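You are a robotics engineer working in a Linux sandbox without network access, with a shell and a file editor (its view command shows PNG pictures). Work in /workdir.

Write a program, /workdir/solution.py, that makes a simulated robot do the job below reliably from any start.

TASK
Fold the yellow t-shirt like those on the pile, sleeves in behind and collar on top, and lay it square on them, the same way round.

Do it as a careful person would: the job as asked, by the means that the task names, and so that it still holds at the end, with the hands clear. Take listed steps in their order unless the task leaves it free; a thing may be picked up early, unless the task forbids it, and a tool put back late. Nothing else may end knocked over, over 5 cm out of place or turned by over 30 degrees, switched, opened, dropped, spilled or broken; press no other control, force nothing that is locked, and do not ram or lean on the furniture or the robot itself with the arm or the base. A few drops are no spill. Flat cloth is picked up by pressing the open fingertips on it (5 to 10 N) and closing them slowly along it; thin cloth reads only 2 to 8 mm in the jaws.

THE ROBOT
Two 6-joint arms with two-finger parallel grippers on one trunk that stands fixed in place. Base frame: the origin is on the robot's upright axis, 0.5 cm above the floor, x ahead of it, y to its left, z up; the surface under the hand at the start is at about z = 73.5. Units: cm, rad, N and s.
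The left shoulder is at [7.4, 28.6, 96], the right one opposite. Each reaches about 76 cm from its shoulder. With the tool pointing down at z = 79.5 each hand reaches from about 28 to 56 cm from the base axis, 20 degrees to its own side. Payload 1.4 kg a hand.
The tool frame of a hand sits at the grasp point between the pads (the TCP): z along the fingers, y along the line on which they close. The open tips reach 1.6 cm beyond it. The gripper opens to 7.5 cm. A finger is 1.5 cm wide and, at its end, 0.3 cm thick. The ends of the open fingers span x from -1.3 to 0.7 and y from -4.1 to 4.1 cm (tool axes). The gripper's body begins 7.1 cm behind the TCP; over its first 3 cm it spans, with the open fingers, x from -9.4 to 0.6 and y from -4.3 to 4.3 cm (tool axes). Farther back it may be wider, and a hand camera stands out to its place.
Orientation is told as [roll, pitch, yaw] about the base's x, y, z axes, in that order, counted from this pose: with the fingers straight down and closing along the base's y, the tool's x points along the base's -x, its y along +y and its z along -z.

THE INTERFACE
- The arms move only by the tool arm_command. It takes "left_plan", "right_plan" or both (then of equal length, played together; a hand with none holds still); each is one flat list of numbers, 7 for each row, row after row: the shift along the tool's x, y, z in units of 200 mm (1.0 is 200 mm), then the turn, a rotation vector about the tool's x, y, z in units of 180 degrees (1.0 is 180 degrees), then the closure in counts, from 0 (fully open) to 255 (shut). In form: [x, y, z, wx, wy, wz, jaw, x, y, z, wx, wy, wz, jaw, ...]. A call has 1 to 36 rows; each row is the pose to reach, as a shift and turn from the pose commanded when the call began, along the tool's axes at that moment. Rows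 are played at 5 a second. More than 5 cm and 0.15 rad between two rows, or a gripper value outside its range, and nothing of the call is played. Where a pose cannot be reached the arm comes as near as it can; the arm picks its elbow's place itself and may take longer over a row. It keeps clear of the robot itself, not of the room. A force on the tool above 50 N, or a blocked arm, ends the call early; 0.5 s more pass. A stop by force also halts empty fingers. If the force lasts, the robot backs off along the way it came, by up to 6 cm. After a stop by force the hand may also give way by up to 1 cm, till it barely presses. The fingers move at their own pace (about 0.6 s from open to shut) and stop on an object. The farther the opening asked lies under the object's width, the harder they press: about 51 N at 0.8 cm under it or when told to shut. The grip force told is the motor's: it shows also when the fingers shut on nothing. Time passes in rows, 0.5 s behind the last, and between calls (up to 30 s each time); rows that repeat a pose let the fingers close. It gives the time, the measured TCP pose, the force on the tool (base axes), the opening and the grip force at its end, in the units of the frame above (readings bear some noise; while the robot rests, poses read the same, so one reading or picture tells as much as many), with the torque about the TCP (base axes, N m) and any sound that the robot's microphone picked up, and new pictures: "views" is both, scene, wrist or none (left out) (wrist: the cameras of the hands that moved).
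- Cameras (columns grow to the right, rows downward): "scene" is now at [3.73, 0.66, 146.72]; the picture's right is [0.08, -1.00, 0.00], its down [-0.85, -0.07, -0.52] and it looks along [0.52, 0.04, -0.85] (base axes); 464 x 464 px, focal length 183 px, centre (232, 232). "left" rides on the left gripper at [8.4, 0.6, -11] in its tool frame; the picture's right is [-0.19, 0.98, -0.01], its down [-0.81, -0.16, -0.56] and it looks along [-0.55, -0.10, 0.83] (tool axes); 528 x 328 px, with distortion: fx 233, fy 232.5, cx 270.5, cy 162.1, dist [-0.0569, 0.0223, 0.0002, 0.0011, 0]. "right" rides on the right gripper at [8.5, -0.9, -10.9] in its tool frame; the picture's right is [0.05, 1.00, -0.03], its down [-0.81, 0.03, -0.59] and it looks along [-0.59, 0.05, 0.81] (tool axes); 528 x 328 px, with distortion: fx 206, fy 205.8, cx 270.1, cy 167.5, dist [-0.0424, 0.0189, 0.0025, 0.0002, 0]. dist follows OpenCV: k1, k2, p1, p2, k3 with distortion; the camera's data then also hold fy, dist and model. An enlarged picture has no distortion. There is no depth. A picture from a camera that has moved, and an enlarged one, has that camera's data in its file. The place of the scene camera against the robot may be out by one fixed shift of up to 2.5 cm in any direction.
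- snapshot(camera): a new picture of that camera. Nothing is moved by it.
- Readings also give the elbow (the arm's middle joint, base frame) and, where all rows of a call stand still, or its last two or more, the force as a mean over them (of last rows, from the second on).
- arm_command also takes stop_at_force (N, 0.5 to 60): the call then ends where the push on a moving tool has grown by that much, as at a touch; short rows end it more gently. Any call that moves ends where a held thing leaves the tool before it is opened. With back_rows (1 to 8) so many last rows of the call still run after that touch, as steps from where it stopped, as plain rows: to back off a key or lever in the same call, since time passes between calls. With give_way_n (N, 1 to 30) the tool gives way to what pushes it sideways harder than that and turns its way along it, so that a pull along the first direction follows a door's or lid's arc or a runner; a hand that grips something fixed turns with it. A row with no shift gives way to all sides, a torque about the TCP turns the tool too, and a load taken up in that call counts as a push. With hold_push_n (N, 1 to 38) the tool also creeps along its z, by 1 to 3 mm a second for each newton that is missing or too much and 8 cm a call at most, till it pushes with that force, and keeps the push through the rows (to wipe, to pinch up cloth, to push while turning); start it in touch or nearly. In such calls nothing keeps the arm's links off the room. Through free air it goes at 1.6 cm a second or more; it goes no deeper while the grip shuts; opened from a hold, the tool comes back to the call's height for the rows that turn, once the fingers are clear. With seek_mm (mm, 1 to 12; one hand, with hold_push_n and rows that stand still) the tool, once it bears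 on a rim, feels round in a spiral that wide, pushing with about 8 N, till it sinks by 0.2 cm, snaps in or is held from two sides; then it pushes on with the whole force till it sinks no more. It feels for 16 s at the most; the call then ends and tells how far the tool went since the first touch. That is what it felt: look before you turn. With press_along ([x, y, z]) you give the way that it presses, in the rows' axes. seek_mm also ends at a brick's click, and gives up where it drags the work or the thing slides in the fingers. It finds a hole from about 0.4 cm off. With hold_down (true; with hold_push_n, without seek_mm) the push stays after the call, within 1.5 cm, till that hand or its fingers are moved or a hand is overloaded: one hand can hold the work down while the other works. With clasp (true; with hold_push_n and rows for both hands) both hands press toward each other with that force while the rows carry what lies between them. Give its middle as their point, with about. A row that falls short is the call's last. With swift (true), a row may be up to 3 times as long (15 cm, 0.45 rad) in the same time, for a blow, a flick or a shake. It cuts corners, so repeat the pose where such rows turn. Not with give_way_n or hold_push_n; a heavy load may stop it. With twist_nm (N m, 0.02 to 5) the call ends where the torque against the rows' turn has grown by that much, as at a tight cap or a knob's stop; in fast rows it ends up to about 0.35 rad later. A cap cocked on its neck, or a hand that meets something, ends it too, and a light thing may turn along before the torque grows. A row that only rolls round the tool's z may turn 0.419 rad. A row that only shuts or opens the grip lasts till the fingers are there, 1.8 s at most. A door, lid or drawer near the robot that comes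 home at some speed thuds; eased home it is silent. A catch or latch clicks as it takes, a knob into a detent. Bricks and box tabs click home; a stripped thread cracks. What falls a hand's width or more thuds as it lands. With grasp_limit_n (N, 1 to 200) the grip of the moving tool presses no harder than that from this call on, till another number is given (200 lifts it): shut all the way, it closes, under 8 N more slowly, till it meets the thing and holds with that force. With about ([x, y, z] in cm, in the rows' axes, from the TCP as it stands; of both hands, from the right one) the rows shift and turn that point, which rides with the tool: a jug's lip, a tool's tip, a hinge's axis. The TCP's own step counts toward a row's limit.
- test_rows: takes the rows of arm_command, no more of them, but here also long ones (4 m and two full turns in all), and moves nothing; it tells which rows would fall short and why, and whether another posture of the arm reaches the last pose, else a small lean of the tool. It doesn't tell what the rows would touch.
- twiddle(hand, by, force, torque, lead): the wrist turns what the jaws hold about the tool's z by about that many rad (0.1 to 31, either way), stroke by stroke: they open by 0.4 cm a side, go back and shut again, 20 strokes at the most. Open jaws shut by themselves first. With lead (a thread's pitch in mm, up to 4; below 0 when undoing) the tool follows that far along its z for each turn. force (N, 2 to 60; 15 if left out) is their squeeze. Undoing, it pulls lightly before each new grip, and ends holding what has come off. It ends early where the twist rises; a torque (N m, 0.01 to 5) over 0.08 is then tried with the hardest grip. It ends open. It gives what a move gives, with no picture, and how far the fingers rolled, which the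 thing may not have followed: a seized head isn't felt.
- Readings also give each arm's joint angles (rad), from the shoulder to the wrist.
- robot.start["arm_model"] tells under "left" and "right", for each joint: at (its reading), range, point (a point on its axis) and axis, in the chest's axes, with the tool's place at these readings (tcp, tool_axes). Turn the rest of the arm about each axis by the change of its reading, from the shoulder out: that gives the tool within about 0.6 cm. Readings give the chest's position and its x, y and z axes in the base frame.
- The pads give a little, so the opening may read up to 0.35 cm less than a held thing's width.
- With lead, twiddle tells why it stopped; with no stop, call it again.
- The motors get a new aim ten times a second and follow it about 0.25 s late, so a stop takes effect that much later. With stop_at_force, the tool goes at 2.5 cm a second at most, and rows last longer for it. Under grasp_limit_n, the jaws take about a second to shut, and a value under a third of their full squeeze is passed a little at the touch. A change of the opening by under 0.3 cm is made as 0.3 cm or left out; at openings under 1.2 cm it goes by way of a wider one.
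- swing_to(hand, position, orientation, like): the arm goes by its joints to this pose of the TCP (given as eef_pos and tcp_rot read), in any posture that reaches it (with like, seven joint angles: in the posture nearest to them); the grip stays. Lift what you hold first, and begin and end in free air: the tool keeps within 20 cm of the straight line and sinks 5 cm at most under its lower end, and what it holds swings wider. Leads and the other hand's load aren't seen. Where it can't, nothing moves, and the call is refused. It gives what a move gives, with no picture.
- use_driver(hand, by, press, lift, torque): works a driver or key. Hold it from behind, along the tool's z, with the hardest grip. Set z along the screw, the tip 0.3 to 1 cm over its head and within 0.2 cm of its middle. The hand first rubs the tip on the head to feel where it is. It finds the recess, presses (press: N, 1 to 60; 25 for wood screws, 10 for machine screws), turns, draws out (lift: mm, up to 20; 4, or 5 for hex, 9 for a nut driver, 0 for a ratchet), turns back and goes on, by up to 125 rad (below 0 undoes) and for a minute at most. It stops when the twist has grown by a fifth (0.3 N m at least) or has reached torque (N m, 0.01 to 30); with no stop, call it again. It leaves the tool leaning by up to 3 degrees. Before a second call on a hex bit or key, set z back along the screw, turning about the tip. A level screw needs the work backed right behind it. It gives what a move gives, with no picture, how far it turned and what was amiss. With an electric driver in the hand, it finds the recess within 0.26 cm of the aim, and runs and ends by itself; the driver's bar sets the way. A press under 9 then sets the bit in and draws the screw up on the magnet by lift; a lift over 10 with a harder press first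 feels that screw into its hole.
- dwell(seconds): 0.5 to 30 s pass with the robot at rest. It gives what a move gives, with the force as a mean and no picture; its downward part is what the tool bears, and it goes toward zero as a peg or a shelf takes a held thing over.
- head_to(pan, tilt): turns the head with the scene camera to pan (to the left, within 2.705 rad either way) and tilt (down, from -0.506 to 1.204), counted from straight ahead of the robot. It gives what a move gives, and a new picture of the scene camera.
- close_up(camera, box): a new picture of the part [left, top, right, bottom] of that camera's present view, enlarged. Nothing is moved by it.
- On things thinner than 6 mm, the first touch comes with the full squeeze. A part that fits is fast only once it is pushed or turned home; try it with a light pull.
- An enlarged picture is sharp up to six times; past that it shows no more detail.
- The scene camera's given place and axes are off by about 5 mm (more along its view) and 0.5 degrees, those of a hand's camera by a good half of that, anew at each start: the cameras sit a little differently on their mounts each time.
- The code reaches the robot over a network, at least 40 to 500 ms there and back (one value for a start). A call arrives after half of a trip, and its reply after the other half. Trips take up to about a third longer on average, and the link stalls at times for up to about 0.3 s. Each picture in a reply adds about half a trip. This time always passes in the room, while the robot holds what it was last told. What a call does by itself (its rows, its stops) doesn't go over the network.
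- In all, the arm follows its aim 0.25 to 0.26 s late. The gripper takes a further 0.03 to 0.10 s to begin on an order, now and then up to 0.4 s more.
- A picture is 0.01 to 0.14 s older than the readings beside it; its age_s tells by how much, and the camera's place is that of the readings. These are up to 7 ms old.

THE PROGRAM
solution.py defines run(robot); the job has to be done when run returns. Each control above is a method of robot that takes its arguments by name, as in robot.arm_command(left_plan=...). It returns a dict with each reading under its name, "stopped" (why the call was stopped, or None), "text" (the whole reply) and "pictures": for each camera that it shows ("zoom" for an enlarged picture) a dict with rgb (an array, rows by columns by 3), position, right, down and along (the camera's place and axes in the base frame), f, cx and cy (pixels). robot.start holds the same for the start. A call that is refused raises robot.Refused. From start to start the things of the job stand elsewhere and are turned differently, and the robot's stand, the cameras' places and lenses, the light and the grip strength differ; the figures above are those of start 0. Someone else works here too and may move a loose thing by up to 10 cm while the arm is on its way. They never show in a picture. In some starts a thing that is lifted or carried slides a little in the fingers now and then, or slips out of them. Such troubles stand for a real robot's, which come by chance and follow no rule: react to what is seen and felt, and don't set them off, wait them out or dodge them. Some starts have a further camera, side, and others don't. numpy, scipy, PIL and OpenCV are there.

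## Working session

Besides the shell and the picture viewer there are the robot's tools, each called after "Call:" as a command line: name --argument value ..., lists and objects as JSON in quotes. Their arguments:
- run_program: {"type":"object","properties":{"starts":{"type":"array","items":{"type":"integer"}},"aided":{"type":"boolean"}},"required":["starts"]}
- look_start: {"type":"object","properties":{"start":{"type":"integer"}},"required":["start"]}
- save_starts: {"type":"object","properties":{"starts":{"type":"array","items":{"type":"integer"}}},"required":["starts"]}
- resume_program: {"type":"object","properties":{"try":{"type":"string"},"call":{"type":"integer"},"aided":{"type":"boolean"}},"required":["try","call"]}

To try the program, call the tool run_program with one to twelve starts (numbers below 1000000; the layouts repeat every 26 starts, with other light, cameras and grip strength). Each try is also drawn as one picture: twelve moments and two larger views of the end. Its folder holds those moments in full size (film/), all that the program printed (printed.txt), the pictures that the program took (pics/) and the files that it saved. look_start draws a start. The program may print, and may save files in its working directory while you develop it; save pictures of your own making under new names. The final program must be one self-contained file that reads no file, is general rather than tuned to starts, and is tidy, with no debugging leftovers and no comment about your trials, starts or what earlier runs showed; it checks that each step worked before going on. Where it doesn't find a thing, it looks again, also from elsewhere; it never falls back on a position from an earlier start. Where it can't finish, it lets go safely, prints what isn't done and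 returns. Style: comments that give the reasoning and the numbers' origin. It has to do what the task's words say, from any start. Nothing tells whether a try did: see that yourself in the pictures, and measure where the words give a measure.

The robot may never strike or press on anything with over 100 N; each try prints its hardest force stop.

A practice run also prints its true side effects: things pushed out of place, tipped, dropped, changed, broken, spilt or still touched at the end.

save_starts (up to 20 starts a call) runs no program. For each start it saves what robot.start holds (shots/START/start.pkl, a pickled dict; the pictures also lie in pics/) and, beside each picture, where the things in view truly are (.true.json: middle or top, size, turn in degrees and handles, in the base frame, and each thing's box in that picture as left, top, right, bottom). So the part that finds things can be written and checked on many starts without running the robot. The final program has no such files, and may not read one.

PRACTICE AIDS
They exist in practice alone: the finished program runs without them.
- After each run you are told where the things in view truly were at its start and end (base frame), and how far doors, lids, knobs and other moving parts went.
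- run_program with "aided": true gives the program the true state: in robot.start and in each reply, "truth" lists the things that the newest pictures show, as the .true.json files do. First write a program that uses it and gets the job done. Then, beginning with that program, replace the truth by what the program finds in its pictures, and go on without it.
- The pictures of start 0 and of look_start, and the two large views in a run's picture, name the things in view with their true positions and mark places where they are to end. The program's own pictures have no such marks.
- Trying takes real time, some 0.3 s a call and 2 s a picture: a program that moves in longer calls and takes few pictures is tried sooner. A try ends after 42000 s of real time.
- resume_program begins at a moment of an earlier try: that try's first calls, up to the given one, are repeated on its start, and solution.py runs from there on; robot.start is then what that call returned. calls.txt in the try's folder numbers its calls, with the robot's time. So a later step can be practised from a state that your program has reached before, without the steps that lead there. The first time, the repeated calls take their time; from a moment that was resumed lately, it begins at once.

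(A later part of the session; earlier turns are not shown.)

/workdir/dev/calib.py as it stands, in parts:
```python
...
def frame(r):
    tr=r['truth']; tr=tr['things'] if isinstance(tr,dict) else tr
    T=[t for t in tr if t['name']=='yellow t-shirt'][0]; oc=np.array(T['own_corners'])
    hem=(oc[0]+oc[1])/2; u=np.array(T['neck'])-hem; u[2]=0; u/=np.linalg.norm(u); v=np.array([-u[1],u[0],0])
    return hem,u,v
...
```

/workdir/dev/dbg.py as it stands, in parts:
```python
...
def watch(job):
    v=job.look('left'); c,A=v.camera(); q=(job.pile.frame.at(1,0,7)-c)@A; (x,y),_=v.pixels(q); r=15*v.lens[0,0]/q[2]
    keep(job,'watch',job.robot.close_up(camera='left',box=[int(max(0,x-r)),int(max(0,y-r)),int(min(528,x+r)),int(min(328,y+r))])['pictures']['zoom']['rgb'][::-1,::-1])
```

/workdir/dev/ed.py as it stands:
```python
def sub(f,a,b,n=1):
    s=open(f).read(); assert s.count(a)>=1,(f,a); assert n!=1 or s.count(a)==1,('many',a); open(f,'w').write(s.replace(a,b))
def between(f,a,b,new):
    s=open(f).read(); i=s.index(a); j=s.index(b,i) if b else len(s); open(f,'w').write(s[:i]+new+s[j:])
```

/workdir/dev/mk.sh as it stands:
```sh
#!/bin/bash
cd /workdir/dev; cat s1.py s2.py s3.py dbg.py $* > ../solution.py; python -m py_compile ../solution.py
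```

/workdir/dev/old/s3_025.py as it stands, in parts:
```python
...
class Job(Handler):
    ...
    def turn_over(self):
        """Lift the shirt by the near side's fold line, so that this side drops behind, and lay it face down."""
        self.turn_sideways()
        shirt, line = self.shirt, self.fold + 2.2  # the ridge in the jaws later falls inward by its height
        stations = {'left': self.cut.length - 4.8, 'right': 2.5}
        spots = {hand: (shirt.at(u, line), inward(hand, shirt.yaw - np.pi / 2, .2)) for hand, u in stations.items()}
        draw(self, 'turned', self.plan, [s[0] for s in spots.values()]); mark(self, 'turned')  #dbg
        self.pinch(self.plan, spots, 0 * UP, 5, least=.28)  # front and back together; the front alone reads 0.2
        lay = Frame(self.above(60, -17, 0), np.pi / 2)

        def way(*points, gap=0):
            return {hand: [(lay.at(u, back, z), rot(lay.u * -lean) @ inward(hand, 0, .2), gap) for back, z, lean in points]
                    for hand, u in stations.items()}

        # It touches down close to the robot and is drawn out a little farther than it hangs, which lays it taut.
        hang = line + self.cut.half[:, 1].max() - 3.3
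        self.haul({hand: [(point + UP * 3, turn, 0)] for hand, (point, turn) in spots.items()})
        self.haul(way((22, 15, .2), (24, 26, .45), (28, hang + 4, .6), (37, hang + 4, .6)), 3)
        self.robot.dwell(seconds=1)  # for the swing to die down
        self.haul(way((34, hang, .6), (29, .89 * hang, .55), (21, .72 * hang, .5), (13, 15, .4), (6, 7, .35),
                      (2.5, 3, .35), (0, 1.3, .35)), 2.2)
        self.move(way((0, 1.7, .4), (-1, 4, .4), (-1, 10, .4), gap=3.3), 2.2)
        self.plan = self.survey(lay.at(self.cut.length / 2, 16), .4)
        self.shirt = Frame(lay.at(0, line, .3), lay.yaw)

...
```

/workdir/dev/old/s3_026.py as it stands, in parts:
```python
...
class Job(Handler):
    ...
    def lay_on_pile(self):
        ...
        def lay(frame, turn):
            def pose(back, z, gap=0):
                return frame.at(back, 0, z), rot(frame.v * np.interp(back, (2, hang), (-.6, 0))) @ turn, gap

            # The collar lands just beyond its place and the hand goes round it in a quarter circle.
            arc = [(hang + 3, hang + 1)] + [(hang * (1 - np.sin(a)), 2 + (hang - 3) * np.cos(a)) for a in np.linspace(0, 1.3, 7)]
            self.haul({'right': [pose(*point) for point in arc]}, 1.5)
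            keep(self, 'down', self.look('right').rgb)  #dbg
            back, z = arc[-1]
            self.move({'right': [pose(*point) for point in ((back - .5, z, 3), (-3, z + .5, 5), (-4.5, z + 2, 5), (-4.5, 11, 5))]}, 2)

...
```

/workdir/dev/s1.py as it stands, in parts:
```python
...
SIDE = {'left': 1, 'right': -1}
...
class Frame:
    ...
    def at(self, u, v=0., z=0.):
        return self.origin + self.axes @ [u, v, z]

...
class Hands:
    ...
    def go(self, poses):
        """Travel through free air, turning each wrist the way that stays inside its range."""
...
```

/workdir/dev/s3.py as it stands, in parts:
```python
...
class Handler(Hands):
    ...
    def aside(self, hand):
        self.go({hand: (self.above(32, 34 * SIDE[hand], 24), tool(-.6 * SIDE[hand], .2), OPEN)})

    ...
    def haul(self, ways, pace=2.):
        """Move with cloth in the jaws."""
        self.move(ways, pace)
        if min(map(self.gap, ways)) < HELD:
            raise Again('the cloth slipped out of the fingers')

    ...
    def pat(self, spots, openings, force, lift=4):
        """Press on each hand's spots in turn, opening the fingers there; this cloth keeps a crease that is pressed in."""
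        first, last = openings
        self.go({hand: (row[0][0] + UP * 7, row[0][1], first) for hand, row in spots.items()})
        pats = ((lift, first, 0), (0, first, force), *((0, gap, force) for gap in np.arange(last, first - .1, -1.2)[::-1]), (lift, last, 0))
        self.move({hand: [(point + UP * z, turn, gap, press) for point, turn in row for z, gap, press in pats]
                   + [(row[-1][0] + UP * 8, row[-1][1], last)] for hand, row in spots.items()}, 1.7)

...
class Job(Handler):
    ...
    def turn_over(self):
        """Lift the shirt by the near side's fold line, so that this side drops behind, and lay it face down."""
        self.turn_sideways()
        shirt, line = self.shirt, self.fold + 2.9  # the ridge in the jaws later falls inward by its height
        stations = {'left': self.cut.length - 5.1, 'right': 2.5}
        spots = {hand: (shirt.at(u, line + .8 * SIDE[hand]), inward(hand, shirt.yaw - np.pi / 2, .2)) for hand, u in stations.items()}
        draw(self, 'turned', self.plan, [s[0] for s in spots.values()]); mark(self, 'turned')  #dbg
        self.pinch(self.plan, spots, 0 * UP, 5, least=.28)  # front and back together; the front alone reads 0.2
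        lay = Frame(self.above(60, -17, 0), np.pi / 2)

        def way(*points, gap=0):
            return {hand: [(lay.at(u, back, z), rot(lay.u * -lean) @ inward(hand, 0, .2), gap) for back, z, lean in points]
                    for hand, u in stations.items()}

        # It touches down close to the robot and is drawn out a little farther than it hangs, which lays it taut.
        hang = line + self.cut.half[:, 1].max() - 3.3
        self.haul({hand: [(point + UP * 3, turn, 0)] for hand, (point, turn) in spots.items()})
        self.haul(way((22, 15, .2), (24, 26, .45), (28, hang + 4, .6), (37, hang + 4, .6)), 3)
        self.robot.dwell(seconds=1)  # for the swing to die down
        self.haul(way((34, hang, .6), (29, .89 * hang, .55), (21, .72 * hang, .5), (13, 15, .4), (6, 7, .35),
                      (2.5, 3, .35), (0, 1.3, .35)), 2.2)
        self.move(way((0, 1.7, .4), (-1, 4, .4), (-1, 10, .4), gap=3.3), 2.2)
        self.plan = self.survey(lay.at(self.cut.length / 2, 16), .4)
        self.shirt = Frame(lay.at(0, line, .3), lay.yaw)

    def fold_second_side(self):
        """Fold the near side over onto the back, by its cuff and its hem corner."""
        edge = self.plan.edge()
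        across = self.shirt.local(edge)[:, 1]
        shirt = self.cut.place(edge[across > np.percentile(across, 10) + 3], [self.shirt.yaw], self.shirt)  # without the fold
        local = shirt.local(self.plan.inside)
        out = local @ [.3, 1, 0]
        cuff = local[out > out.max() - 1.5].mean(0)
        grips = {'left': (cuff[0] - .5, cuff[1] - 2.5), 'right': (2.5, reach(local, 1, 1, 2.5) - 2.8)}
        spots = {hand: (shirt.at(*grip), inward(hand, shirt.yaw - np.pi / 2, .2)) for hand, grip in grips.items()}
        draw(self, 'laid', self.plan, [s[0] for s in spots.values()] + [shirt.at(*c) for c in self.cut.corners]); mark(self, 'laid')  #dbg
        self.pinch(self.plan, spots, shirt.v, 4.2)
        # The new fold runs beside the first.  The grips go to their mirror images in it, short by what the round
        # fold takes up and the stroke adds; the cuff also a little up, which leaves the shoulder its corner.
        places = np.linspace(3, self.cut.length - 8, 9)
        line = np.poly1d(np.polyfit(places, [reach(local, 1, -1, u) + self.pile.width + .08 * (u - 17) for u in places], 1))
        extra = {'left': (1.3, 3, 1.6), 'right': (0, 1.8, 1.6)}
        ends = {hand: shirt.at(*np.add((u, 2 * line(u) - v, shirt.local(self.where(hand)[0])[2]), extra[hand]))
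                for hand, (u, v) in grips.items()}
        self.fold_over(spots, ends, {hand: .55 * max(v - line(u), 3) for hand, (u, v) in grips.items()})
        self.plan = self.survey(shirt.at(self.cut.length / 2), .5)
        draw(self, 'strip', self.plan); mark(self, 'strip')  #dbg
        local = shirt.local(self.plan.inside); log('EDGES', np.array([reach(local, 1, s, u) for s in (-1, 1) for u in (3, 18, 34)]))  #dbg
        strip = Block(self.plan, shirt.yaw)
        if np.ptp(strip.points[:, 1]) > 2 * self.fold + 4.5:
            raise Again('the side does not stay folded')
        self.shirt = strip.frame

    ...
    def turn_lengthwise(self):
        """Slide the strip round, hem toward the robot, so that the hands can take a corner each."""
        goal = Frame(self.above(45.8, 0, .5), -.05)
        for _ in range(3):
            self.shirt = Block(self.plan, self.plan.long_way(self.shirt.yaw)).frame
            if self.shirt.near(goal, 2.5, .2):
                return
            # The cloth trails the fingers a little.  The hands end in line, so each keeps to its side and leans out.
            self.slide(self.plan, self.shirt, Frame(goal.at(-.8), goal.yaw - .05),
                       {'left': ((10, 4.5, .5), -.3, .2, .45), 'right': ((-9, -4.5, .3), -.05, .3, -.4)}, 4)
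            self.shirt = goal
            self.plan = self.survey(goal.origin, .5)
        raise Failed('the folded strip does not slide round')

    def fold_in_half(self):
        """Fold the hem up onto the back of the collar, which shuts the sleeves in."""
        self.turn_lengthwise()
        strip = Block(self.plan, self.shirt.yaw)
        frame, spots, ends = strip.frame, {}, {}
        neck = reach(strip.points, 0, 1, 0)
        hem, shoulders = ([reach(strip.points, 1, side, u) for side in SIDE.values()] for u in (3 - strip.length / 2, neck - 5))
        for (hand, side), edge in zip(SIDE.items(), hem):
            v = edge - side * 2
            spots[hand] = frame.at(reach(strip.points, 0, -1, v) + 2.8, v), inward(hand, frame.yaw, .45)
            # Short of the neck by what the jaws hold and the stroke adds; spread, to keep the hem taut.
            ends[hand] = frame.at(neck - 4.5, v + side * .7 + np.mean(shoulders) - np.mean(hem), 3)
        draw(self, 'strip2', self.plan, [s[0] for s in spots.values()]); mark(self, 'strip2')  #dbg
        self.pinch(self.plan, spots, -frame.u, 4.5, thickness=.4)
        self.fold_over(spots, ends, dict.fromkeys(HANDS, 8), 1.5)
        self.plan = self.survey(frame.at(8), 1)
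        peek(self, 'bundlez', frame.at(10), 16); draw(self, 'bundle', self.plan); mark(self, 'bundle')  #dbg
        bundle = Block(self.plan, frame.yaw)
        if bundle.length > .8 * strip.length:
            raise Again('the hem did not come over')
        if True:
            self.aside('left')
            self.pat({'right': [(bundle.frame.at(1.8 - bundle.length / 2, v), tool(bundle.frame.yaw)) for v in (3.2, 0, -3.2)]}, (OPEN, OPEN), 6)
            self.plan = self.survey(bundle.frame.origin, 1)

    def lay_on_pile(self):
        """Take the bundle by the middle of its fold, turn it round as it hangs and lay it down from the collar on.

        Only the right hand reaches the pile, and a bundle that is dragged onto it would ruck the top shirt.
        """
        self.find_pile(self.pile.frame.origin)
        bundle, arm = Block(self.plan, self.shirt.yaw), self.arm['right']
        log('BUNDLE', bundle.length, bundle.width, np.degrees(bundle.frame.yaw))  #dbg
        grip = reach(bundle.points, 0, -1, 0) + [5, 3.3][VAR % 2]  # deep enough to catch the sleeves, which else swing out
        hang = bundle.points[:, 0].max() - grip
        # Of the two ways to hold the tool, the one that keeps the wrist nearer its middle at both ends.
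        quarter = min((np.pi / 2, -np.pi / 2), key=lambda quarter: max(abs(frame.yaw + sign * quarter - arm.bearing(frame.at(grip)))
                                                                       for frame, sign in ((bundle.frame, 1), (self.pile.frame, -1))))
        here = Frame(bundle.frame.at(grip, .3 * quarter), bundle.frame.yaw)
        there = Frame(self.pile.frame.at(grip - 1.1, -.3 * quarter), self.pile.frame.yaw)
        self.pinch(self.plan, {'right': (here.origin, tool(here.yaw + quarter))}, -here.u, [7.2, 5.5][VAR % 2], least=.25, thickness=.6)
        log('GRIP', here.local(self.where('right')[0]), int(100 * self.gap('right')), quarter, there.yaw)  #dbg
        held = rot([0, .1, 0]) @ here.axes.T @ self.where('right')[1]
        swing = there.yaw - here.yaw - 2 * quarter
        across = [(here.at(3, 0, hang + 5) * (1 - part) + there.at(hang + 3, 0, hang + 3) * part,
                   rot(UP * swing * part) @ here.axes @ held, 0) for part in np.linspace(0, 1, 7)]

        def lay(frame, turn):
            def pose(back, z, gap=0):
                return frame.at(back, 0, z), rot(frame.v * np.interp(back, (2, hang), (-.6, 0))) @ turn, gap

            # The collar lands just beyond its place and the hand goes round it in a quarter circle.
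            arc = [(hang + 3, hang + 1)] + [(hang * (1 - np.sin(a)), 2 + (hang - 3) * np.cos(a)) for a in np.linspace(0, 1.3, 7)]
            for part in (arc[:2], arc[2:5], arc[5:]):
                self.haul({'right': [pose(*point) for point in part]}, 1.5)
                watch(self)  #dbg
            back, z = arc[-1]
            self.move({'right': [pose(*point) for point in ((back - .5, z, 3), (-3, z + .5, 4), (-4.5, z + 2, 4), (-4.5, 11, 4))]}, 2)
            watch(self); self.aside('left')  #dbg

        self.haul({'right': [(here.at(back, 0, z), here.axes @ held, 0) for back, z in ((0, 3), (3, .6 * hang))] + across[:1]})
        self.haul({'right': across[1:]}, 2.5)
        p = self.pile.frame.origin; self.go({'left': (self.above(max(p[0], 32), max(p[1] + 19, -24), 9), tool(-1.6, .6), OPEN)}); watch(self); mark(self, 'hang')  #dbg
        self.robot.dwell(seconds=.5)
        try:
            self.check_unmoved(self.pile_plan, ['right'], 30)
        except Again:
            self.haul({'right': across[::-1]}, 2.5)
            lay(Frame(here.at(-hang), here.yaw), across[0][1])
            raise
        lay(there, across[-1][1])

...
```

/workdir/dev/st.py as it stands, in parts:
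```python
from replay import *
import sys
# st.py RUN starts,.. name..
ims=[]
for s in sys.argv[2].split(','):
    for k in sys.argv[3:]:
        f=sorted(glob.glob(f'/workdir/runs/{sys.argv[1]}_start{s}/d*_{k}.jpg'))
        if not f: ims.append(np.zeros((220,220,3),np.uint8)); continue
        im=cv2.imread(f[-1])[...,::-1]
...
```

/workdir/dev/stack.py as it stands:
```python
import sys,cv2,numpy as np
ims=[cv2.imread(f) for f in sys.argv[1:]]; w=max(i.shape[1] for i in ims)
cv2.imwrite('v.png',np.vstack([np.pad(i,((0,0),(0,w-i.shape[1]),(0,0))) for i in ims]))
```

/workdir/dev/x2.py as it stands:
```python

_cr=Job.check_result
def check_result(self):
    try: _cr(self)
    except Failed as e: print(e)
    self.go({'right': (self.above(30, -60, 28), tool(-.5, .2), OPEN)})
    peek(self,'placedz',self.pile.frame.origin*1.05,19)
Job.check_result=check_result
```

View /workdir/dev/v.png

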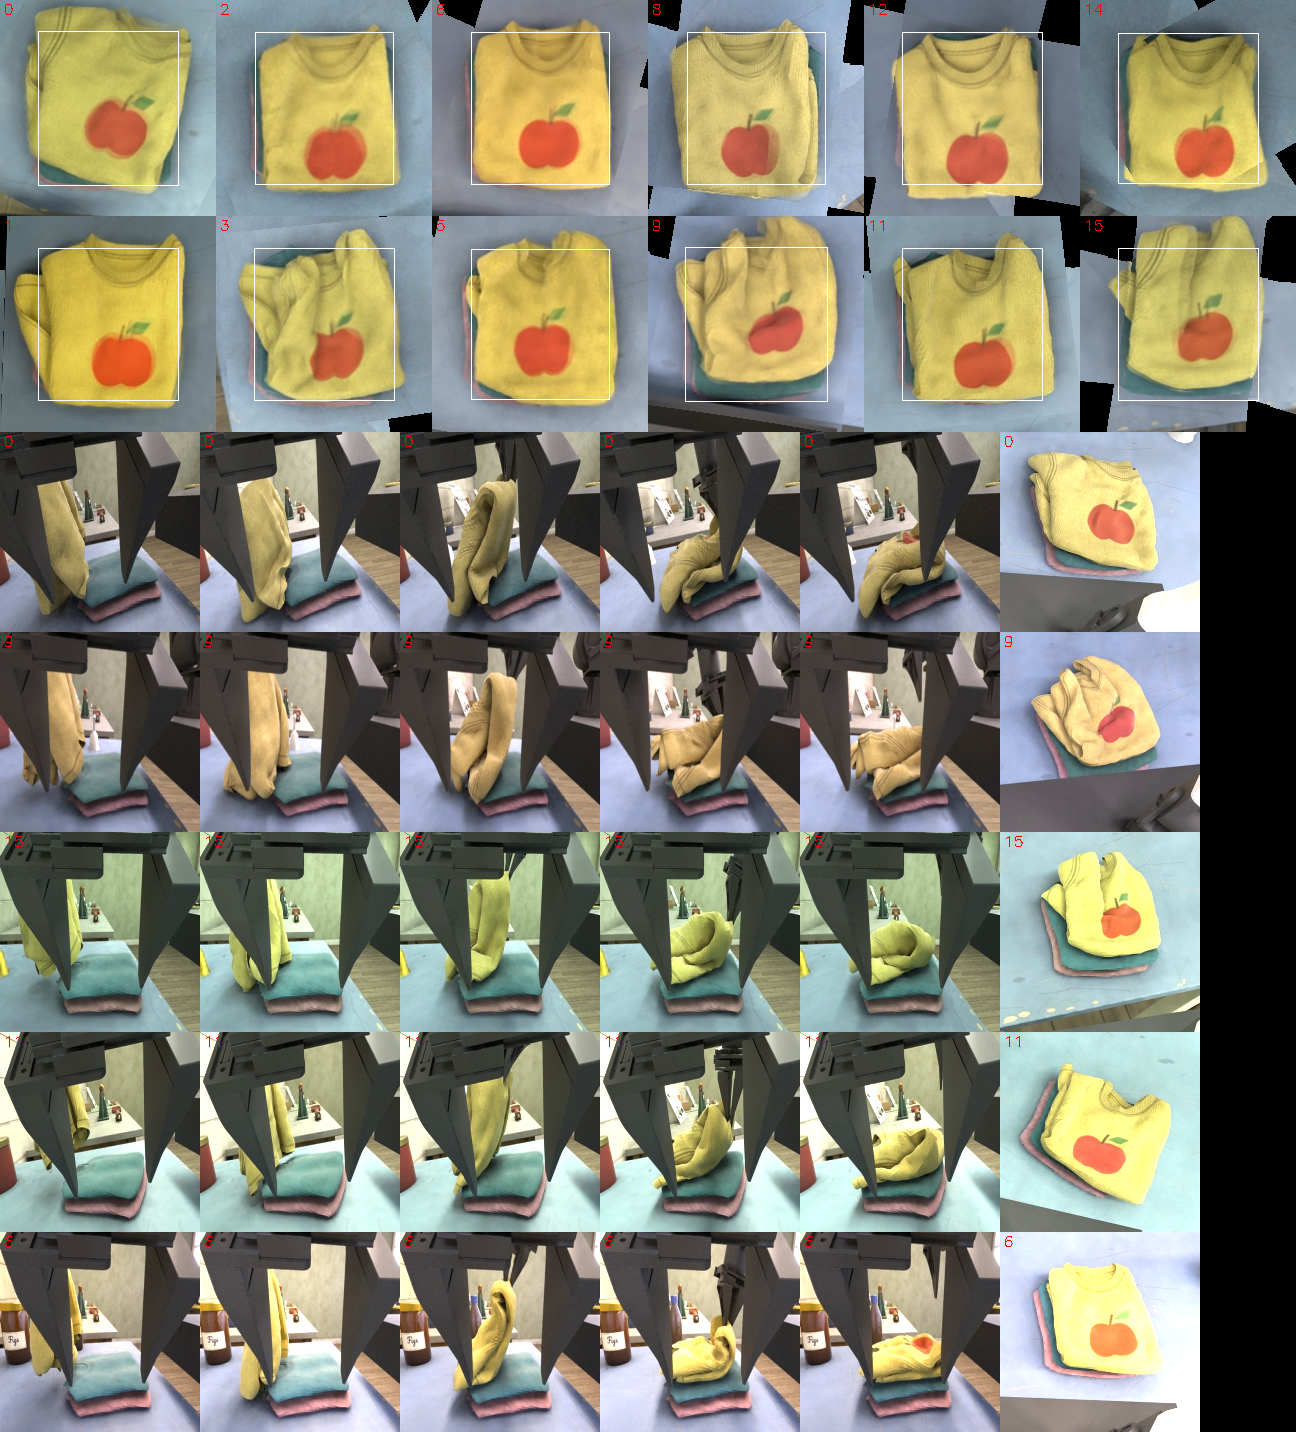

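```bash
cd /workdir/dev; grep -A0 '^104 ' ../runs/027_start1/log.txt | cut -c150-600; python tr.py 027 bundle placed; grep -h 'crease_sides/pat' ../runs/027_start*/log.txt | cut -c1-170 | head -24
```

```text
op); the commanded pose is now the measured one |l [57.3 11.6  0.9] lean15 lev0 F[ 0.3 -0.1  1.9] o7.45 |r [58.9 -6.5  0.5] lean19 lev1 F[0.1 0.1 2.7] o7.5 ['stops so far: 1, the hardest at 51 N', 'stopped in row 6 (right hand): the force on the tool passed its limit at 51 N (the readings are from after the stop); the commanded pose is now the measured one']
bundle
  0 hem [11.7 -4.5 10.3 1.6] slv [2.1 -5.0 4.2 2.4] neck [10.4 2.1 0.1] c [1.0 -0.7 1.3] top [3.4]
  1 hem [8.6 -3.1 7.6 0.2] slv [-1.4 -5.3 1.6 2.6] neck [7.2 1.4 0.3] c [-1.8 -0.4 1.4] top [3.5]
  2 hem [8.3 -3.1 7.5 1.9] slv [-2.3 -4.6 0.1 3.2] neck [6.4 1.4 0.8] c [-2.6 0.2 1.8] top [4.1]
  3 hem [9.4 0.4 6.4 1.8] slv [-1.1 -1.6 2.6 2.4] neck [8.4 1.3 0.9] c [-0.9 0.3 2.0] top [5.3]
  5 hem [7.8 -2.1 4.4 3.4] slv [-1.3 -0.9 0.5 3.7] neck [6.8 -0.1 1.0] c [-2.5 0.0 2.0] top [4.4]
  6 hem [10.6 -2.2 8.9 3.0] slv [2.2 -2.5 3.6 2.7] neck [9.4 1.9 1.1] c [0.1 0.4 2.1] top [4.8]
  8 hem [8.9 -3.8 7.6 -0.1] slv [0.1 -5.5 1.7 2.1] neck [7.5 1.3 0.4] c [-1.6 -0.2 1.4] top [3.7]
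  9 hem [8.9 -1.6 7.7 2.7] slv [-0.7 -2.7 3.1 2.1] neck [8.7 2.5 0.5] c [-1.1 0.5 1.6] top [4.1]
 11 hem [9.1 -3.0 8.4 2.9] slv [-2.3 -2.1 1.1 3.4] neck [6.9 2.0 1.0] c [-2.0 0.4 2.0] top [4.0]
 12 hem [9.4 -1.5 7.6 0.4] slv [0.6 -3.7 2.2 2.4] neck [8.1 1.0 1.0] c [-1.0 -0.0 2.0] top [4.3]
 14 hem [9.8 -2.5 8.2 3.0] slv [-1.4 -4.3 0.3 3.8] neck [6.7 2.2 0.7] c [-1.9 0.8 1.6] top [3.7]
 15 hem [9.3 -1.7 8.7 1.9] slv [-0.0 -3.1 3.1 3.5] neck [9.2 1.7 0.8] c [-0.5 0.1 1.9] top [4.1]
med hem [9.2 -2.4 7.6 1.9] slv [-0.9 -3.4 2.0 2.7] neck [7.8 1.6 0.8] c [-1.3 0.2 1.9] top [4.1]
std hem [1.0 1.2 1.4 1.1] slv [1.4 1.4 1.3 0.6] neck [1.2 0.6 0.3] c [1.0 0.4 0.3] top [0.5]
placed
  0 hem [6.6 8.9 5.7 -5.0] slv [1.6 6.2 10.9 3.2] neck [10.6 -6.8 -0.5] c [0.8 -0.0 0.7] top [3.3 0.8 3.8 -1.5 0.8]
  1 hem [5.9 11.2 5.6 -3.3] slv [1.7 4.3 5.1 -3.6] neck [9.8 -3.4 0.3] c [-1.2 -0.6 0.9] top [2.7 -0.4 3.6 0.4 3.1]
  2 hem [7.3 4.5 6.7 -2.9] slv [-1.6 5.1 1.8 -3.6] neck [8.7 -1.6 0.5] c [-1.8 -0.5 0.9] top [3.1 0.1 2.9 -0.4 -0.5]
  3 hem [7.1 9.9 7.6 -4.9] slv [1.1 1.7 5.7 -1.0] neck [8.3 -0.8 0.3] c [-0.1 -1.0 0.8] top [5.2 1.2 3.8 -1.5 2.0]
  5 hem [5.9 7.6 4.0 -6.4] slv [2.6 1.0 5.6 -4.1] neck [9.3 -3.5 0.5] c [-0.6 -1.2 0.8] top [3.3 0.3 -0.0 -0.4 1.6]
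  6 hem [7.2 4.4 6.0 -3.9] slv [0.4 3.6 3.2 -2.3] neck [9.7 -0.7 0.8] c [-1.1 -0.2 0.7] top [3.0 0.3 2.7 -0.1 -0.5]
  8 hem [7.9 7.3 5.4 -2.0] slv [0.3 5.9 2.8 -1.6] neck [9.3 0.3 0.7] c [-1.8 0.3 0.9] top [5.2 0.2 2.0 1.0 1.8]
  9 hem [7.6 9.3 8.8 -1.8] slv [5.9 2.0 8.6 -0.3] neck [11.3 -2.0 -0.7] c [2.3 -0.7 1.0] top [4.6 2.9 5.1 -0.8 1.6]
 11 hem [8.2 8.7 7.0 -7.3] slv [-0.3 1.3 3.8 -3.1] neck [7.9 -3.2 0.4] c [-1.0 -1.1 0.9] top [3.9 0.5 2.1 -1.9 1.5]
 12 hem [6.5 7.3 5.1 -3.0] slv [-1.1 5.0 1.8 -2.3] neck [8.2 0.0 0.8] c [-2.7 0.0 0.7] top [2.8 -0.9 -1.9 0.6 2.5]
 14 hem [8.5 6.0 6.6 -4.7] slv [-1.2 4.4 1.3 -4.1] neck [8.4 -1.3 0.7] c [-1.8 -0.8 0.8] top [4.0 0.6 -0.2 -1.4 1.3]
 15 hem [5.7 8.0 7.9 -3.0] slv [7.9 4.1 10.5 -1.2] neck [11.4 -0.4 0.0] c [2.4 -0.6 1.1] top [4.0 3.5 5.8 0.8 1.7]
med hem [7.1 7.8 6.3 -3.6] slv [0.7 4.2 4.4 -2.3] neck [9.3 -1.4 0.4] c [-1.1 -0.6 0.8] top [3.6 0.4 2.8 -0.4 1.6]
std hem [0.9 2.0 1.3 1.6] slv [2.8 1.7 3.2 2.0] neck [1.1 1.9 0.5] c [1.5 0.5 0.1] top [0.8 1.2 2.2 0.9 1.0]
103 crease_sides/pat [697s t=168.9]  |l [59.  12.   4.4] lean19 lev-1 F[-2.7  0.4 -0.3] o7.5 |r [58.8 -8.1  4.5] lean19 lev1 F[-2.3 -1.9  0. ] o7.46 
104 crease_sides/pat [726s t=172.0]  |l [58.8 10.8  8. ] lean21 lev-1 F[ 2.2 -0.2 -0.9] o7.5 |r [58.7 -6.7  7.6] lean21 lev2 F[ 4.7  2.2 -0.2] o7.46 
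103 crease_sides/pat [749s t=182.3]  |l [58.2 14.   3.5] lean16 lev0 F[-2.6  1.2 -0.6] o7.45 |r [59.6 -9.2  3.9] lean18 lev1 F[-2.6 -1.4  0.6] o7.5 
104 crease_sides/pat [763s t=184.4] stopped in row 6 (right hand): the force on the tool passed its limit at 51 N (the readings are from after the stop); the commanded po
113 crease_sides/pat [864s t=205.9]  |l [58.2 14.   3.4] lean16 lev0 F[-1.1 -0.5 -1.2] o7.45 |r [59.6 -9.   3.8] lean18 lev0 F[ 3.8  1.  -1. ] o7.5 ['stops so far: 1, the
114 crease_sides/pat [882s t=209.2]  |l [58.2 11.   7.4] lean18 lev-1 F[ 2.6 -1.1  0.5] o7.45 |r [59.2 -6.5  7. ] lean20 lev1 F[ 0.5  0.9 -1.8] o7.5 ['stops so far: 1, th
103 crease_sides/pat [690s t=157.2]  |l [59.  13.9  3.5] lean16 lev0 F[-3.7  0.9 -0.4] o7.47 |r [60.1 -9.1  3.7] lean20 lev1 F[-0.5 -0.9  0.5] o7.44 
104 crease_sides/pat [719s t=160.3]  |l [59.  11.1  7.7] lean19 lev-1 F[ 4.3 -1.5  0.1] o7.47 |r [59.9 -6.5  7. ] lean23 lev2 F[-1.4 -0.8 -1. ] o7.44 
103 crease_sides/pat [685s t=148.0]  |l [59.2 13.6  4.4] lean17 lev-0 F[ 2.  -0.1  0.3] o7.49 |r [59.7 -9.1  3.7] lean21 lev1 F[ 1.3  0.5 -0.3] o7.49 
104 crease_sides/pat [712s t=151.2]  |l [58.8 11.   7.5] lean18 lev-1 F[ 4.5 -1.5  0.6] o7.49 |r [59.8 -6.6  7.4] lean24 lev2 F[ 3.4  2.5 -0.9] o7.49 
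103 crease_sides/pat [704s t=153.6]  |l [59.6 14.2  4.3] lean17 lev-0 F[-0.5 -0.3 -0.2] o7.5 |r [59.5 -8.7  3.3] lean19 lev1 F[ 0.8 -0.1 -0.8] o7.45 
104 crease_sides/pat [729s t=157.0]  |l [59.  11.8  7.7] lean18 lev-1 F[ 3.8 -0.8  0.5] o7.5 |r [60.  -5.6  8.7] lean25 lev3 F[ 2.9  0.9 -0.3] o7.45 
103 crease_sides/pat [754s t=180.1]  |l [59.5 14.3  4.2] lean17 lev-0 F[-0.2  1.2  0.7] o7.44 |r [60.1 -8.5  3.7] lean21 lev1 F[0.8 0.  0.2] o7.52 
104 crease_sides/pat [779s t=183.4]  |l [59.2 11.8  7.5] lean19 lev-0 F[ 5.2 -1.6  0.4] o7.44 |r [60.  -5.8  7.3] lean24 lev2 F[ 2.3  1.6 -0.5] o7.52 
103 crease_sides/pat [788s t=158.5]  |l [59.6 12.4  4.8] lean18 lev-1 F[-1.8 -0.1  1. ] o7.49 |r [59.1 -7.7  3.5] lean19 lev1 F[-1.2  0.1 -1.2] o7.49 
104 crease_sides/pat [809s t=161.3]  |l [58.9 11.3  7.3] lean18 lev-0 F[-3.   1.2 -1.1] o7.49 |r [59.7 -6.2  7.6] lean23 lev2 F[2.6 0.9 0. ] o7.49 
103 crease_sides/pat [655s t=137.2]  |l [60.5 13.7  5. ] lean18 lev-0 F[ 4.2 -1.5  0.1] o7.49 |r [60.2 -9.3  3.4] lean22 lev2 F[-0.6 -0.8 -0.7] o7.49 
104 crease_sides/pat [679s t=140.2]  |l [59.7 11.2  7.6] lean18 lev-1 F[-3.6  1.  -0.8] o7.49 |r [60.2 -6.3  7.1] lean25 lev3 F[ 0.   0.4 -0.4] o7.49 
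103 crease_sides/pat [710s t=178.5]  |l [58.2 14.7  3.2] lean16 lev0 F[-1.   0.8 -1. ] o7.46 |r [59.8 -8.5  3.6] lean22 lev1 F[-3.3 -0.6 -0.3] o7.5 
104 crease_sides/pat [735s t=181.8]  |l [58.  11.7  7.3] lean16 lev0 F[-0.6  1.  -1.4] o7.46 |r [59.4 -5.7  7.1] lean25 lev2 F[ 0.   0.  -1.1] o7.5 
103 crease_sides/pat [663s t=138.0]  |l [58.8 13.7  4.1] lean17 lev-0 F[ 1.4 -0.3 -0.9] o7.48 |r [59.4 -9.   3.7] lean21 lev1 F[ 5.6  1.8 -0.8] o7.5 
104 crease_sides/pat [687s t=141.1]  |l [58.6 11.3  7.2] lean17 lev-0 F[-1.1  0.   0.2] o7.48 |r [59.3 -6.1  7.9] lean25 lev3 F[ 3.8  1.3 -0.5] o7.5 
103 crease_sides/pat [749s t=182.8]  |l [58.7 13.6  3.6] lean16 lev0 F[-0.5  0.4 -1.7] o7.49 |r [60.  -9.4  3.7] lean21 lev1 F[ 3.4  0.3 -1.2] o7.49 
104 crease_sides/pat [777s t=186.2]  |l [59.  10.9  7.6] lean17 lev-0 F[ 0.2  0.9 -0.3] o7.49 |r [60.1 -6.4  7.6] lean25 lev2 F[ 0.2  0.5 -0.5] o7.49 
```

```bash
cd /workdir/dev; python st.py 027 0,1,2,3,5,6,8,9,11,12,14,15 strip2; cp v.png a.png; python st.py 027 0,1,2,3,5,6,8,9,11,12,14,15 laid; python stack.py a.png v.png
```

```text
(no output)
```

View /workdir/dev/v.png

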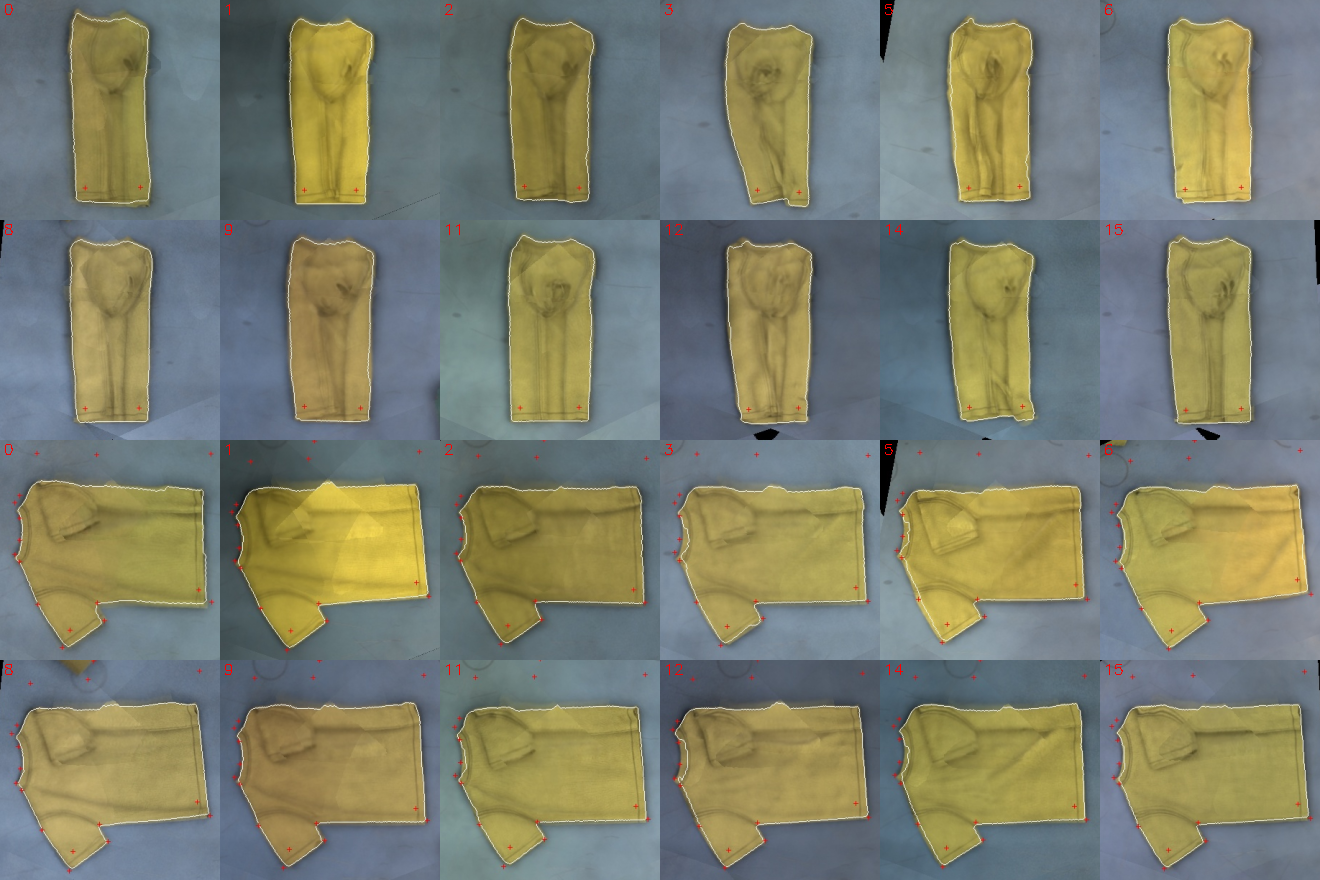

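```bash
cd /workdir/dev; cp s3.py old/s3_027.py; python - <<'E'
from ed import *
f='s3.py'
sub(f,"self.fold + 2.9  #","self.fold + 2  #")
sub(f,"self.cut.length - 5.1","self.cut.length - 4.8")
sub(f,"shirt.at(u, line + .8 * SIDE[hand])","shirt.at(u, line)")
sub(f,"'left': (1.3, 3, 1.6)","'left': (1, 3, 1.6)")
sub(f,"neck - 4.5,","neck - 3.4,")
sub(f,"[5, 3.3][VAR % 2]","[5.9, 5][VAR % 2]")
sub(f,"[7.2, 5.5][VAR % 2]","[7.5, 7.2][VAR % 2]")
sub(f,"(-9, -4.5, .3)","(-11.5, -4, .3)")
sub(f,"grip - 1.1,","grip - .6,")
sub(f,"pats = ((lift, first, 0), (0, first, force), ","pats = ((lift, first, 0), (0, first, 0), (0, first, force / 3), (0, first, force), ")
sub(f,"""            for part in (arc[:2], arc[2:5], arc[5:]):
                self.haul({'right': [pose(*point) for point in part]}, 1.5)
                watch(self)  #dbg
""","""            self.haul({'right': [pose(*point) for point in arc]}, 1.5)
""")
sub(f,"            watch(self); self.aside('left')  #dbg\n","")
between(f,"        p = self.pile.frame.origin; self.go({'left'","        self.robot.dwell(seconds=.5)","")
E
./mk.sh x2.py
```

```text
(no output)
```

Call:
run_program --starts '[0,1,2,3,5,6,8,9,11,12,14,15]' --aided true

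```text
start 0: the program ran to its end; ended at 358 s after 193 calls; force stops 0; side effects: none; picture: runs/028_start0/film.png
truly, at the start (base frame, cm): yellow t-shirt middle [49.4, -4.1, 73.7], its own corners (two of the hem, then the upper outer ends) [[29.2, 11.4, 73.6], [28.6, -18.7, 73.7], [59.1, -27.3, 73.8], [60.0, 18.7, 73.8]], the middle of its top edge [67.4, -4.4, 73.6], 100% lying open; folded teal t-shirt middle [29.6, -41.2, 76.4]; folded pink t-shirt middle [29.0, -40.7, 74.4]
truly, at the end (base frame, cm): yellow t-shirt middle [27.7, -40.8, 77.6], its own corners (two of the hem, then the upper outer ends) [[36.6, -36.0, 78.3], [36.4, -44.1, 77.9], [27.9, -34.0, 77.3], [30.7, -46.1, 78.0]], the middle of its top edge [38.3, -42.3, 77.6], 27% lying open; folded teal t-shirt middle [29.5, -41.2, 75.9]; folded pink t-shirt middle [29.0, -40.7, 74.2]; table bell middle [50.6, -66.4, 78.4], turned 57.0 degrees

start 1: the program ran to its end; ended at 394 s after 193 calls; force stops 0; side effects: none; picture: runs/028_start1/film.png
truly, at the start (base frame, cm): yellow t-shirt middle [45.6, -3.5, 73.3], its own corners (two of the hem, then the upper outer ends) [[27.1, 13.9, 73.3], [23.5, -16.0, 73.3], [52.9, -27.6, 73.4], [58.4, 18.1, 73.4]], the middle of its top edge [63.5, -5.7, 73.3], 100% lying open; folded teal t-shirt middle [36.0, -47.8, 76.0]; folded pink t-shirt middle [35.7, -47.0, 74.0]
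truly, at the end (base frame, cm): yellow t-shirt middle [33.6, -46.7, 77.4], its own corners (two of the hem, then the upper outer ends) [[46.7, -44.8, 77.9], [39.8, -55.5, 77.8], [34.0, -43.3, 76.8], [33.8, -51.8, 77.7]], the middle of its top edge [42.6, -51.2, 77.7], 30% lying open; folded teal t-shirt middle [35.8, -47.8, 75.6]; folded pink t-shirt middle [35.6, -47.0, 73.9]

start 2: the program ran to its end; ended at 340 s after 193 calls; force stops 0; side effects: none; picture: runs/028_start2/film.png
truly, at the start (base frame, cm): yellow t-shirt middle [47.0, -2.8, 74.0], its own corners (two of the hem, then the upper outer ends) [[29.4, 15.5, 73.9], [24.3, -14.2, 74.0], [53.1, -27.2, 74.0], [60.8, 18.2, 74.0]], the middle of its top edge [64.8, -5.8, 73.9], 100% lying open; folded teal t-shirt middle [36.2, -37.6, 76.7]; folded pink t-shirt middle [36.0, -36.8, 74.7]
truly, at the end (base frame, cm): yellow t-shirt middle [33.6, -38.0, 78.2], its own corners (two of the hem, then the upper outer ends) [[45.1, -37.9, 78.7], [38.9, -46.0, 78.3], [36.1, -35.1, 77.7], [33.4, -43.3, 79.0]], the middle of its top edge [42.4, -43.4, 77.9], 28% lying open; folded teal t-shirt middle [36.0, -37.7, 76.3]; folded pink t-shirt middle [35.9, -36.8, 74.6]

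start 3: the program ran to its end; ended at 308 s after 193 calls; force stops 0; side effects: none; picture: runs/028_start3/film.png
truly, at the start (base frame, cm): yellow t-shirt middle [46.9, 0.1, 74.3], its own corners (two of the hem, then the upper outer ends) [[25.7, 14.1, 74.2], [27.3, -16.0, 74.3], [58.2, -22.3, 74.4], [55.8, 23.6, 74.4]], the middle of its top edge [64.9, 1.1, 74.2], 100% lying open; table bell middle [30.4, 43.4, 79.0], turned 31.0 degrees; folded teal t-shirt middle [33.7, -35.5, 77.0]; folded pink t-shirt middle [33.0, -36.0, 75.0]
truly, at the end (base frame, cm): yellow t-shirt middle [33.0, -37.3, 78.2], its own corners (two of the hem, then the upper outer ends) [[30.2, -25.9, 78.7], [37.7, -30.3, 78.1], [32.0, -37.4, 77.5], [37.1, -35.1, 78.3]], the middle of its top edge [34.5, -27.5, 78.8], 26% lying open; folded teal t-shirt middle [33.6, -35.5, 76.4]; folded pink t-shirt middle [33.0, -36.0, 74.8]; table bell middle [30.4, 43.4, 79.0], turned 31.0 degrees

start 5: the program ran to its end; ended at 377 s after 193 calls; force stops 0; side effects: none; picture: runs/028_start5/film.png
truly, at the start (base frame, cm): yellow t-shirt middle [43.2, 2.6, 74.0], its own corners (two of the hem, then the upper outer ends) [[24.4, 19.8, 74.0], [21.2, -10.1, 74.0], [50.7, -21.4, 74.1], [55.7, 24.4, 74.1]], the middle of its top edge [61.1, 0.6, 74.0], 100% lying open; folded teal t-shirt middle [33.1, -34.7, 76.7]; folded pink t-shirt middle [32.5, -34.2, 74.7]; table bell middle [32.7, 43.9, 78.7], turned -160.0 degrees
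truly, at the end (base frame, cm): yellow t-shirt middle [31.9, -36.2, 77.9], its own corners (two of the hem, then the upper outer ends) [[41.6, -30.4, 78.8], [36.9, -38.8, 77.3], [33.0, -33.3, 77.5], [36.2, -40.2, 78.6]], the middle of its top edge [43.3, -35.1, 77.9], 29% lying open; folded teal t-shirt middle [33.0, -34.9, 76.2]; folded pink t-shirt middle [32.4, -34.2, 74.6]; table bell middle [32.7, 43.9, 78.7], turned -160.0 degrees; tin pail middle [60.4, -60.2, 81.3], turned -78.0 degrees

start 6: the program ran to its end; ended at 332 s after 217 calls; force stops 0; side effects: none; picture: runs/028_start6/film.png
truly, at the start (base frame, cm): yellow t-shirt middle [40.0, 2.7, 75.0], its own corners (two of the hem, then the upper outer ends) [[17.9, 15.2, 75.0], [21.5, -14.7, 75.0], [52.8, -19.0, 75.1], [47.3, 26.7, 75.1]], the middle of its top edge [57.9, 4.8, 74.9], 100% lying open; folded teal t-shirt middle [33.0, -38.6, 77.7]; folded pink t-shirt middle [32.4, -38.1, 75.7]
truly, at the end (base frame, cm): yellow t-shirt middle [31.5, -39.7, 78.8], its own corners (two of the hem, then the upper outer ends) [[41.2, -35.2, 79.0], [38.3, -44.2, 78.8], [33.0, -36.6, 78.3], [35.0, -43.0, 79.6]], the middle of its top edge [41.6, -38.2, 78.8], 28% lying open; folded teal t-shirt middle [32.9, -38.8, 77.1]; folded pink t-shirt middle [32.4, -38.1, 75.5]; bluing bottle middle [43.7, -66.0, 81.8], turned 72.0 degrees; canning jar middle [62.7, -57.1, 81.1], turned -168.0 degrees; starch packet middle [68.4, 51.8, 83.8], turned -70.0 degrees

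start 8: the program ran to its end; ended at 386 s after 193 calls; force stops 0; side effects: none; picture: runs/028_start8/film.png
truly, at the start (base frame, cm): yellow t-shirt middle [42.4, -10.3, 73.5], its own corners (two of the hem, then the upper outer ends) [[21.3, 3.9, 73.5], [22.7, -26.2, 73.5], [53.6, -32.8, 73.6], [51.5, 13.2, 73.6]], the middle of its top edge [60.4, -9.5, 73.5], 100% lying open; folded teal t-shirt middle [24.2, -54.4, 76.2]; folded pink t-shirt middle [24.1, -53.6, 74.3]
truly, at the end (base frame, cm): yellow t-shirt middle [23.2, -52.1, 77.7], its own corners (two of the hem, then the upper outer ends) [[33.4, -56.6, 78.4], [25.9, -60.2, 77.8], [26.0, -50.9, 76.8], [22.8, -56.7, 78.0]], the middle of its top edge [31.4, -58.9, 77.4], 29% lying open; folded teal t-shirt middle [24.8, -53.6, 75.8]; folded pink t-shirt middle [24.6, -53.0, 74.1]

start 9: the program ran to its end; ended at 372 s after 193 calls; force stops 0; side effects: none; picture: runs/028_start9/film.png
truly, at the start (base frame, cm): yellow t-shirt middle [45.2, 1.1, 73.8], its own corners (two of the hem, then the upper outer ends) [[31.0, 22.2, 73.8], [20.8, -6.1, 73.8], [46.9, -24.0, 73.9], [62.5, 19.3, 73.9]], the middle of its top edge [62.2, -5.0, 73.8], 100% lying open; folded teal t-shirt middle [27.6, -31.0, 76.5]; folded pink t-shirt middle [26.9, -30.6, 74.6]
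truly, at the end (base frame, cm): yellow t-shirt middle [27.0, -31.7, 77.9], its own corners (two of the hem, then the upper outer ends) [[35.1, -23.8, 78.3], [35.5, -36.0, 78.2], [27.4, -29.2, 77.2], [30.6, -34.3, 78.1]], the middle of its top edge [36.9, -29.0, 77.7], 29% lying open; folded teal t-shirt middle [27.6, -31.3, 76.1]; folded pink t-shirt middle [26.9, -30.6, 74.4]; table bell middle [27.0, -59.7, 78.5], turned -37.0 degrees

start 11: the program ran to its end; ended at 345 s after 193 calls; force stops 0; side effects: none; picture: runs/028_start11/film.png
truly, at the start (base frame, cm): yellow t-shirt middle [44.3, 5.1, 74.2], its own corners (two of the hem, then the upper outer ends) [[21.2, 15.7, 74.2], [27.3, -13.8, 74.3], [58.9, -15.4, 74.3], [49.6, 29.7, 74.3]], the middle of its top edge [62.0, 8.7, 74.2], 100% lying open; folded teal t-shirt middle [34.4, -43.3, 76.9]; folded pink t-shirt middle [34.0, -42.5, 75.0]; detergent jug middle [50.8, 54.3, 86.0], turned -97.0 degrees
truly, at the end (base frame, cm): yellow t-shirt middle [31.1, -44.0, 78.0], its own corners (two of the hem, then the upper outer ends) [[43.8, -44.1, 78.4], [37.1, -51.9, 78.1], [31.6, -44.5, 77.8], [31.6, -49.1, 78.2]], the middle of its top edge [39.9, -48.6, 78.3], 29% lying open; folded teal t-shirt middle [34.2, -43.2, 76.4]; folded pink t-shirt middle [34.0, -42.5, 74.8]; detergent jug middle [50.8, 54.3, 86.0], turned -97.0 degrees

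start 12: the program ran to its end; ended at 342 s after 214 calls; force stops 0; side effects: none; picture: runs/028_start12/film.png
truly, at the start (base frame, cm): yellow t-shirt middle [44.1, -6.3, 74.3], its own corners (two of the hem, then the upper outer ends) [[26.1, 11.7, 74.2], [21.6, -18.1, 74.3], [50.6, -30.6, 74.3], [57.6, 15.0, 74.3]], the middle of its top edge [61.9, -9.0, 74.2], 100% lying open; folded teal t-shirt middle [33.4, -44.9, 76.9]; folded pink t-shirt middle [32.7, -45.3, 75.0]; descaler canister middle [47.1, 37.6, 80.0], turned 19.0 degrees
truly, at the end (base frame, cm): yellow t-shirt middle [33.1, -46.4, 78.1], its own corners (two of the hem, then the upper outer ends) [[33.0, -33.7, 79.1], [42.2, -44.3, 77.6], [28.5, -43.6, 78.0], [37.5, -44.7, 78.6]], the middle of its top edge [36.8, -36.5, 78.5], 29% lying open; folded teal t-shirt middle [33.4, -45.0, 76.4]; folded pink t-shirt middle [32.7, -45.3, 74.8]; descaler canister middle [47.1, 37.6, 80.0], turned 19.0 degrees

start 14: the program ran to its end; ended at 337 s after 193 calls; force stops 0; side effects: none; picture: runs/028_start14/film.png
truly, at the start (base frame, cm): yellow t-shirt middle [43.0, -7.6, 74.1], its own corners (two of the hem, then the upper outer ends) [[23.9, 9.1, 74.0], [21.4, -20.9, 74.1], [51.2, -31.3, 74.1], [55.0, 14.5, 74.1]], the middle of its top edge [61.0, -9.1, 74.0], 100% lying open; folded teal t-shirt middle [31.4, -48.7, 76.7]; folded pink t-shirt middle [30.6, -48.5, 74.8]; detergent jug middle [43.7, 39.9, 85.8], turned 159.0 degrees
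truly, at the end (base frame, cm): yellow t-shirt middle [30.2, -51.2, 77.9], its own corners (two of the hem, then the upper outer ends) [[37.8, -42.4, 78.7], [39.4, -51.4, 77.8], [30.5, -47.9, 77.2], [33.7, -54.3, 79.0]], the middle of its top edge [39.2, -46.6, 78.0], 27% lying open; detergent jug middle [43.7, 39.9, 85.8], turned 159.0 degrees; folded teal t-shirt middle [31.3, -49.0, 76.2]; folded pink t-shirt middle [30.6, -48.6, 74.6]; table bell middle [64.2, -51.3, 78.7], turned 75.0 degrees

start 15: the program ran to its end; ended at 383 s after 193 calls; force stops 0; side effects: none; picture: runs/028_start15/film.png
truly, at the start (base frame, cm): yellow t-shirt middle [48.7, -4.6, 74.1], its own corners (two of the hem, then the upper outer ends) [[25.8, 6.3, 74.1], [31.5, -23.3, 74.1], [63.1, -25.2, 74.2], [54.2, 20.0, 74.2]], the middle of its top edge [66.4, -1.1, 74.0], 100% lying open; folded teal t-shirt middle [37.0, -36.8, 76.8]; folded pink t-shirt middle [36.4, -36.2, 74.8]
truly, at the end (base frame, cm): yellow t-shirt middle [35.9, -37.0, 78.3], its own corners (two of the hem, then the upper outer ends) [[45.8, -32.2, 77.9], [42.9, -41.6, 78.0], [36.8, -33.6, 77.5], [37.2, -42.3, 78.3]], the middle of its top edge [46.4, -38.5, 78.6], 28% lying open; folded teal t-shirt middle [36.9, -36.9, 76.4]; folded pink t-shirt middle [36.4, -36.2, 74.7]; table bell middle [67.9, -45.3, 78.8], turned 81.0 degrees
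```

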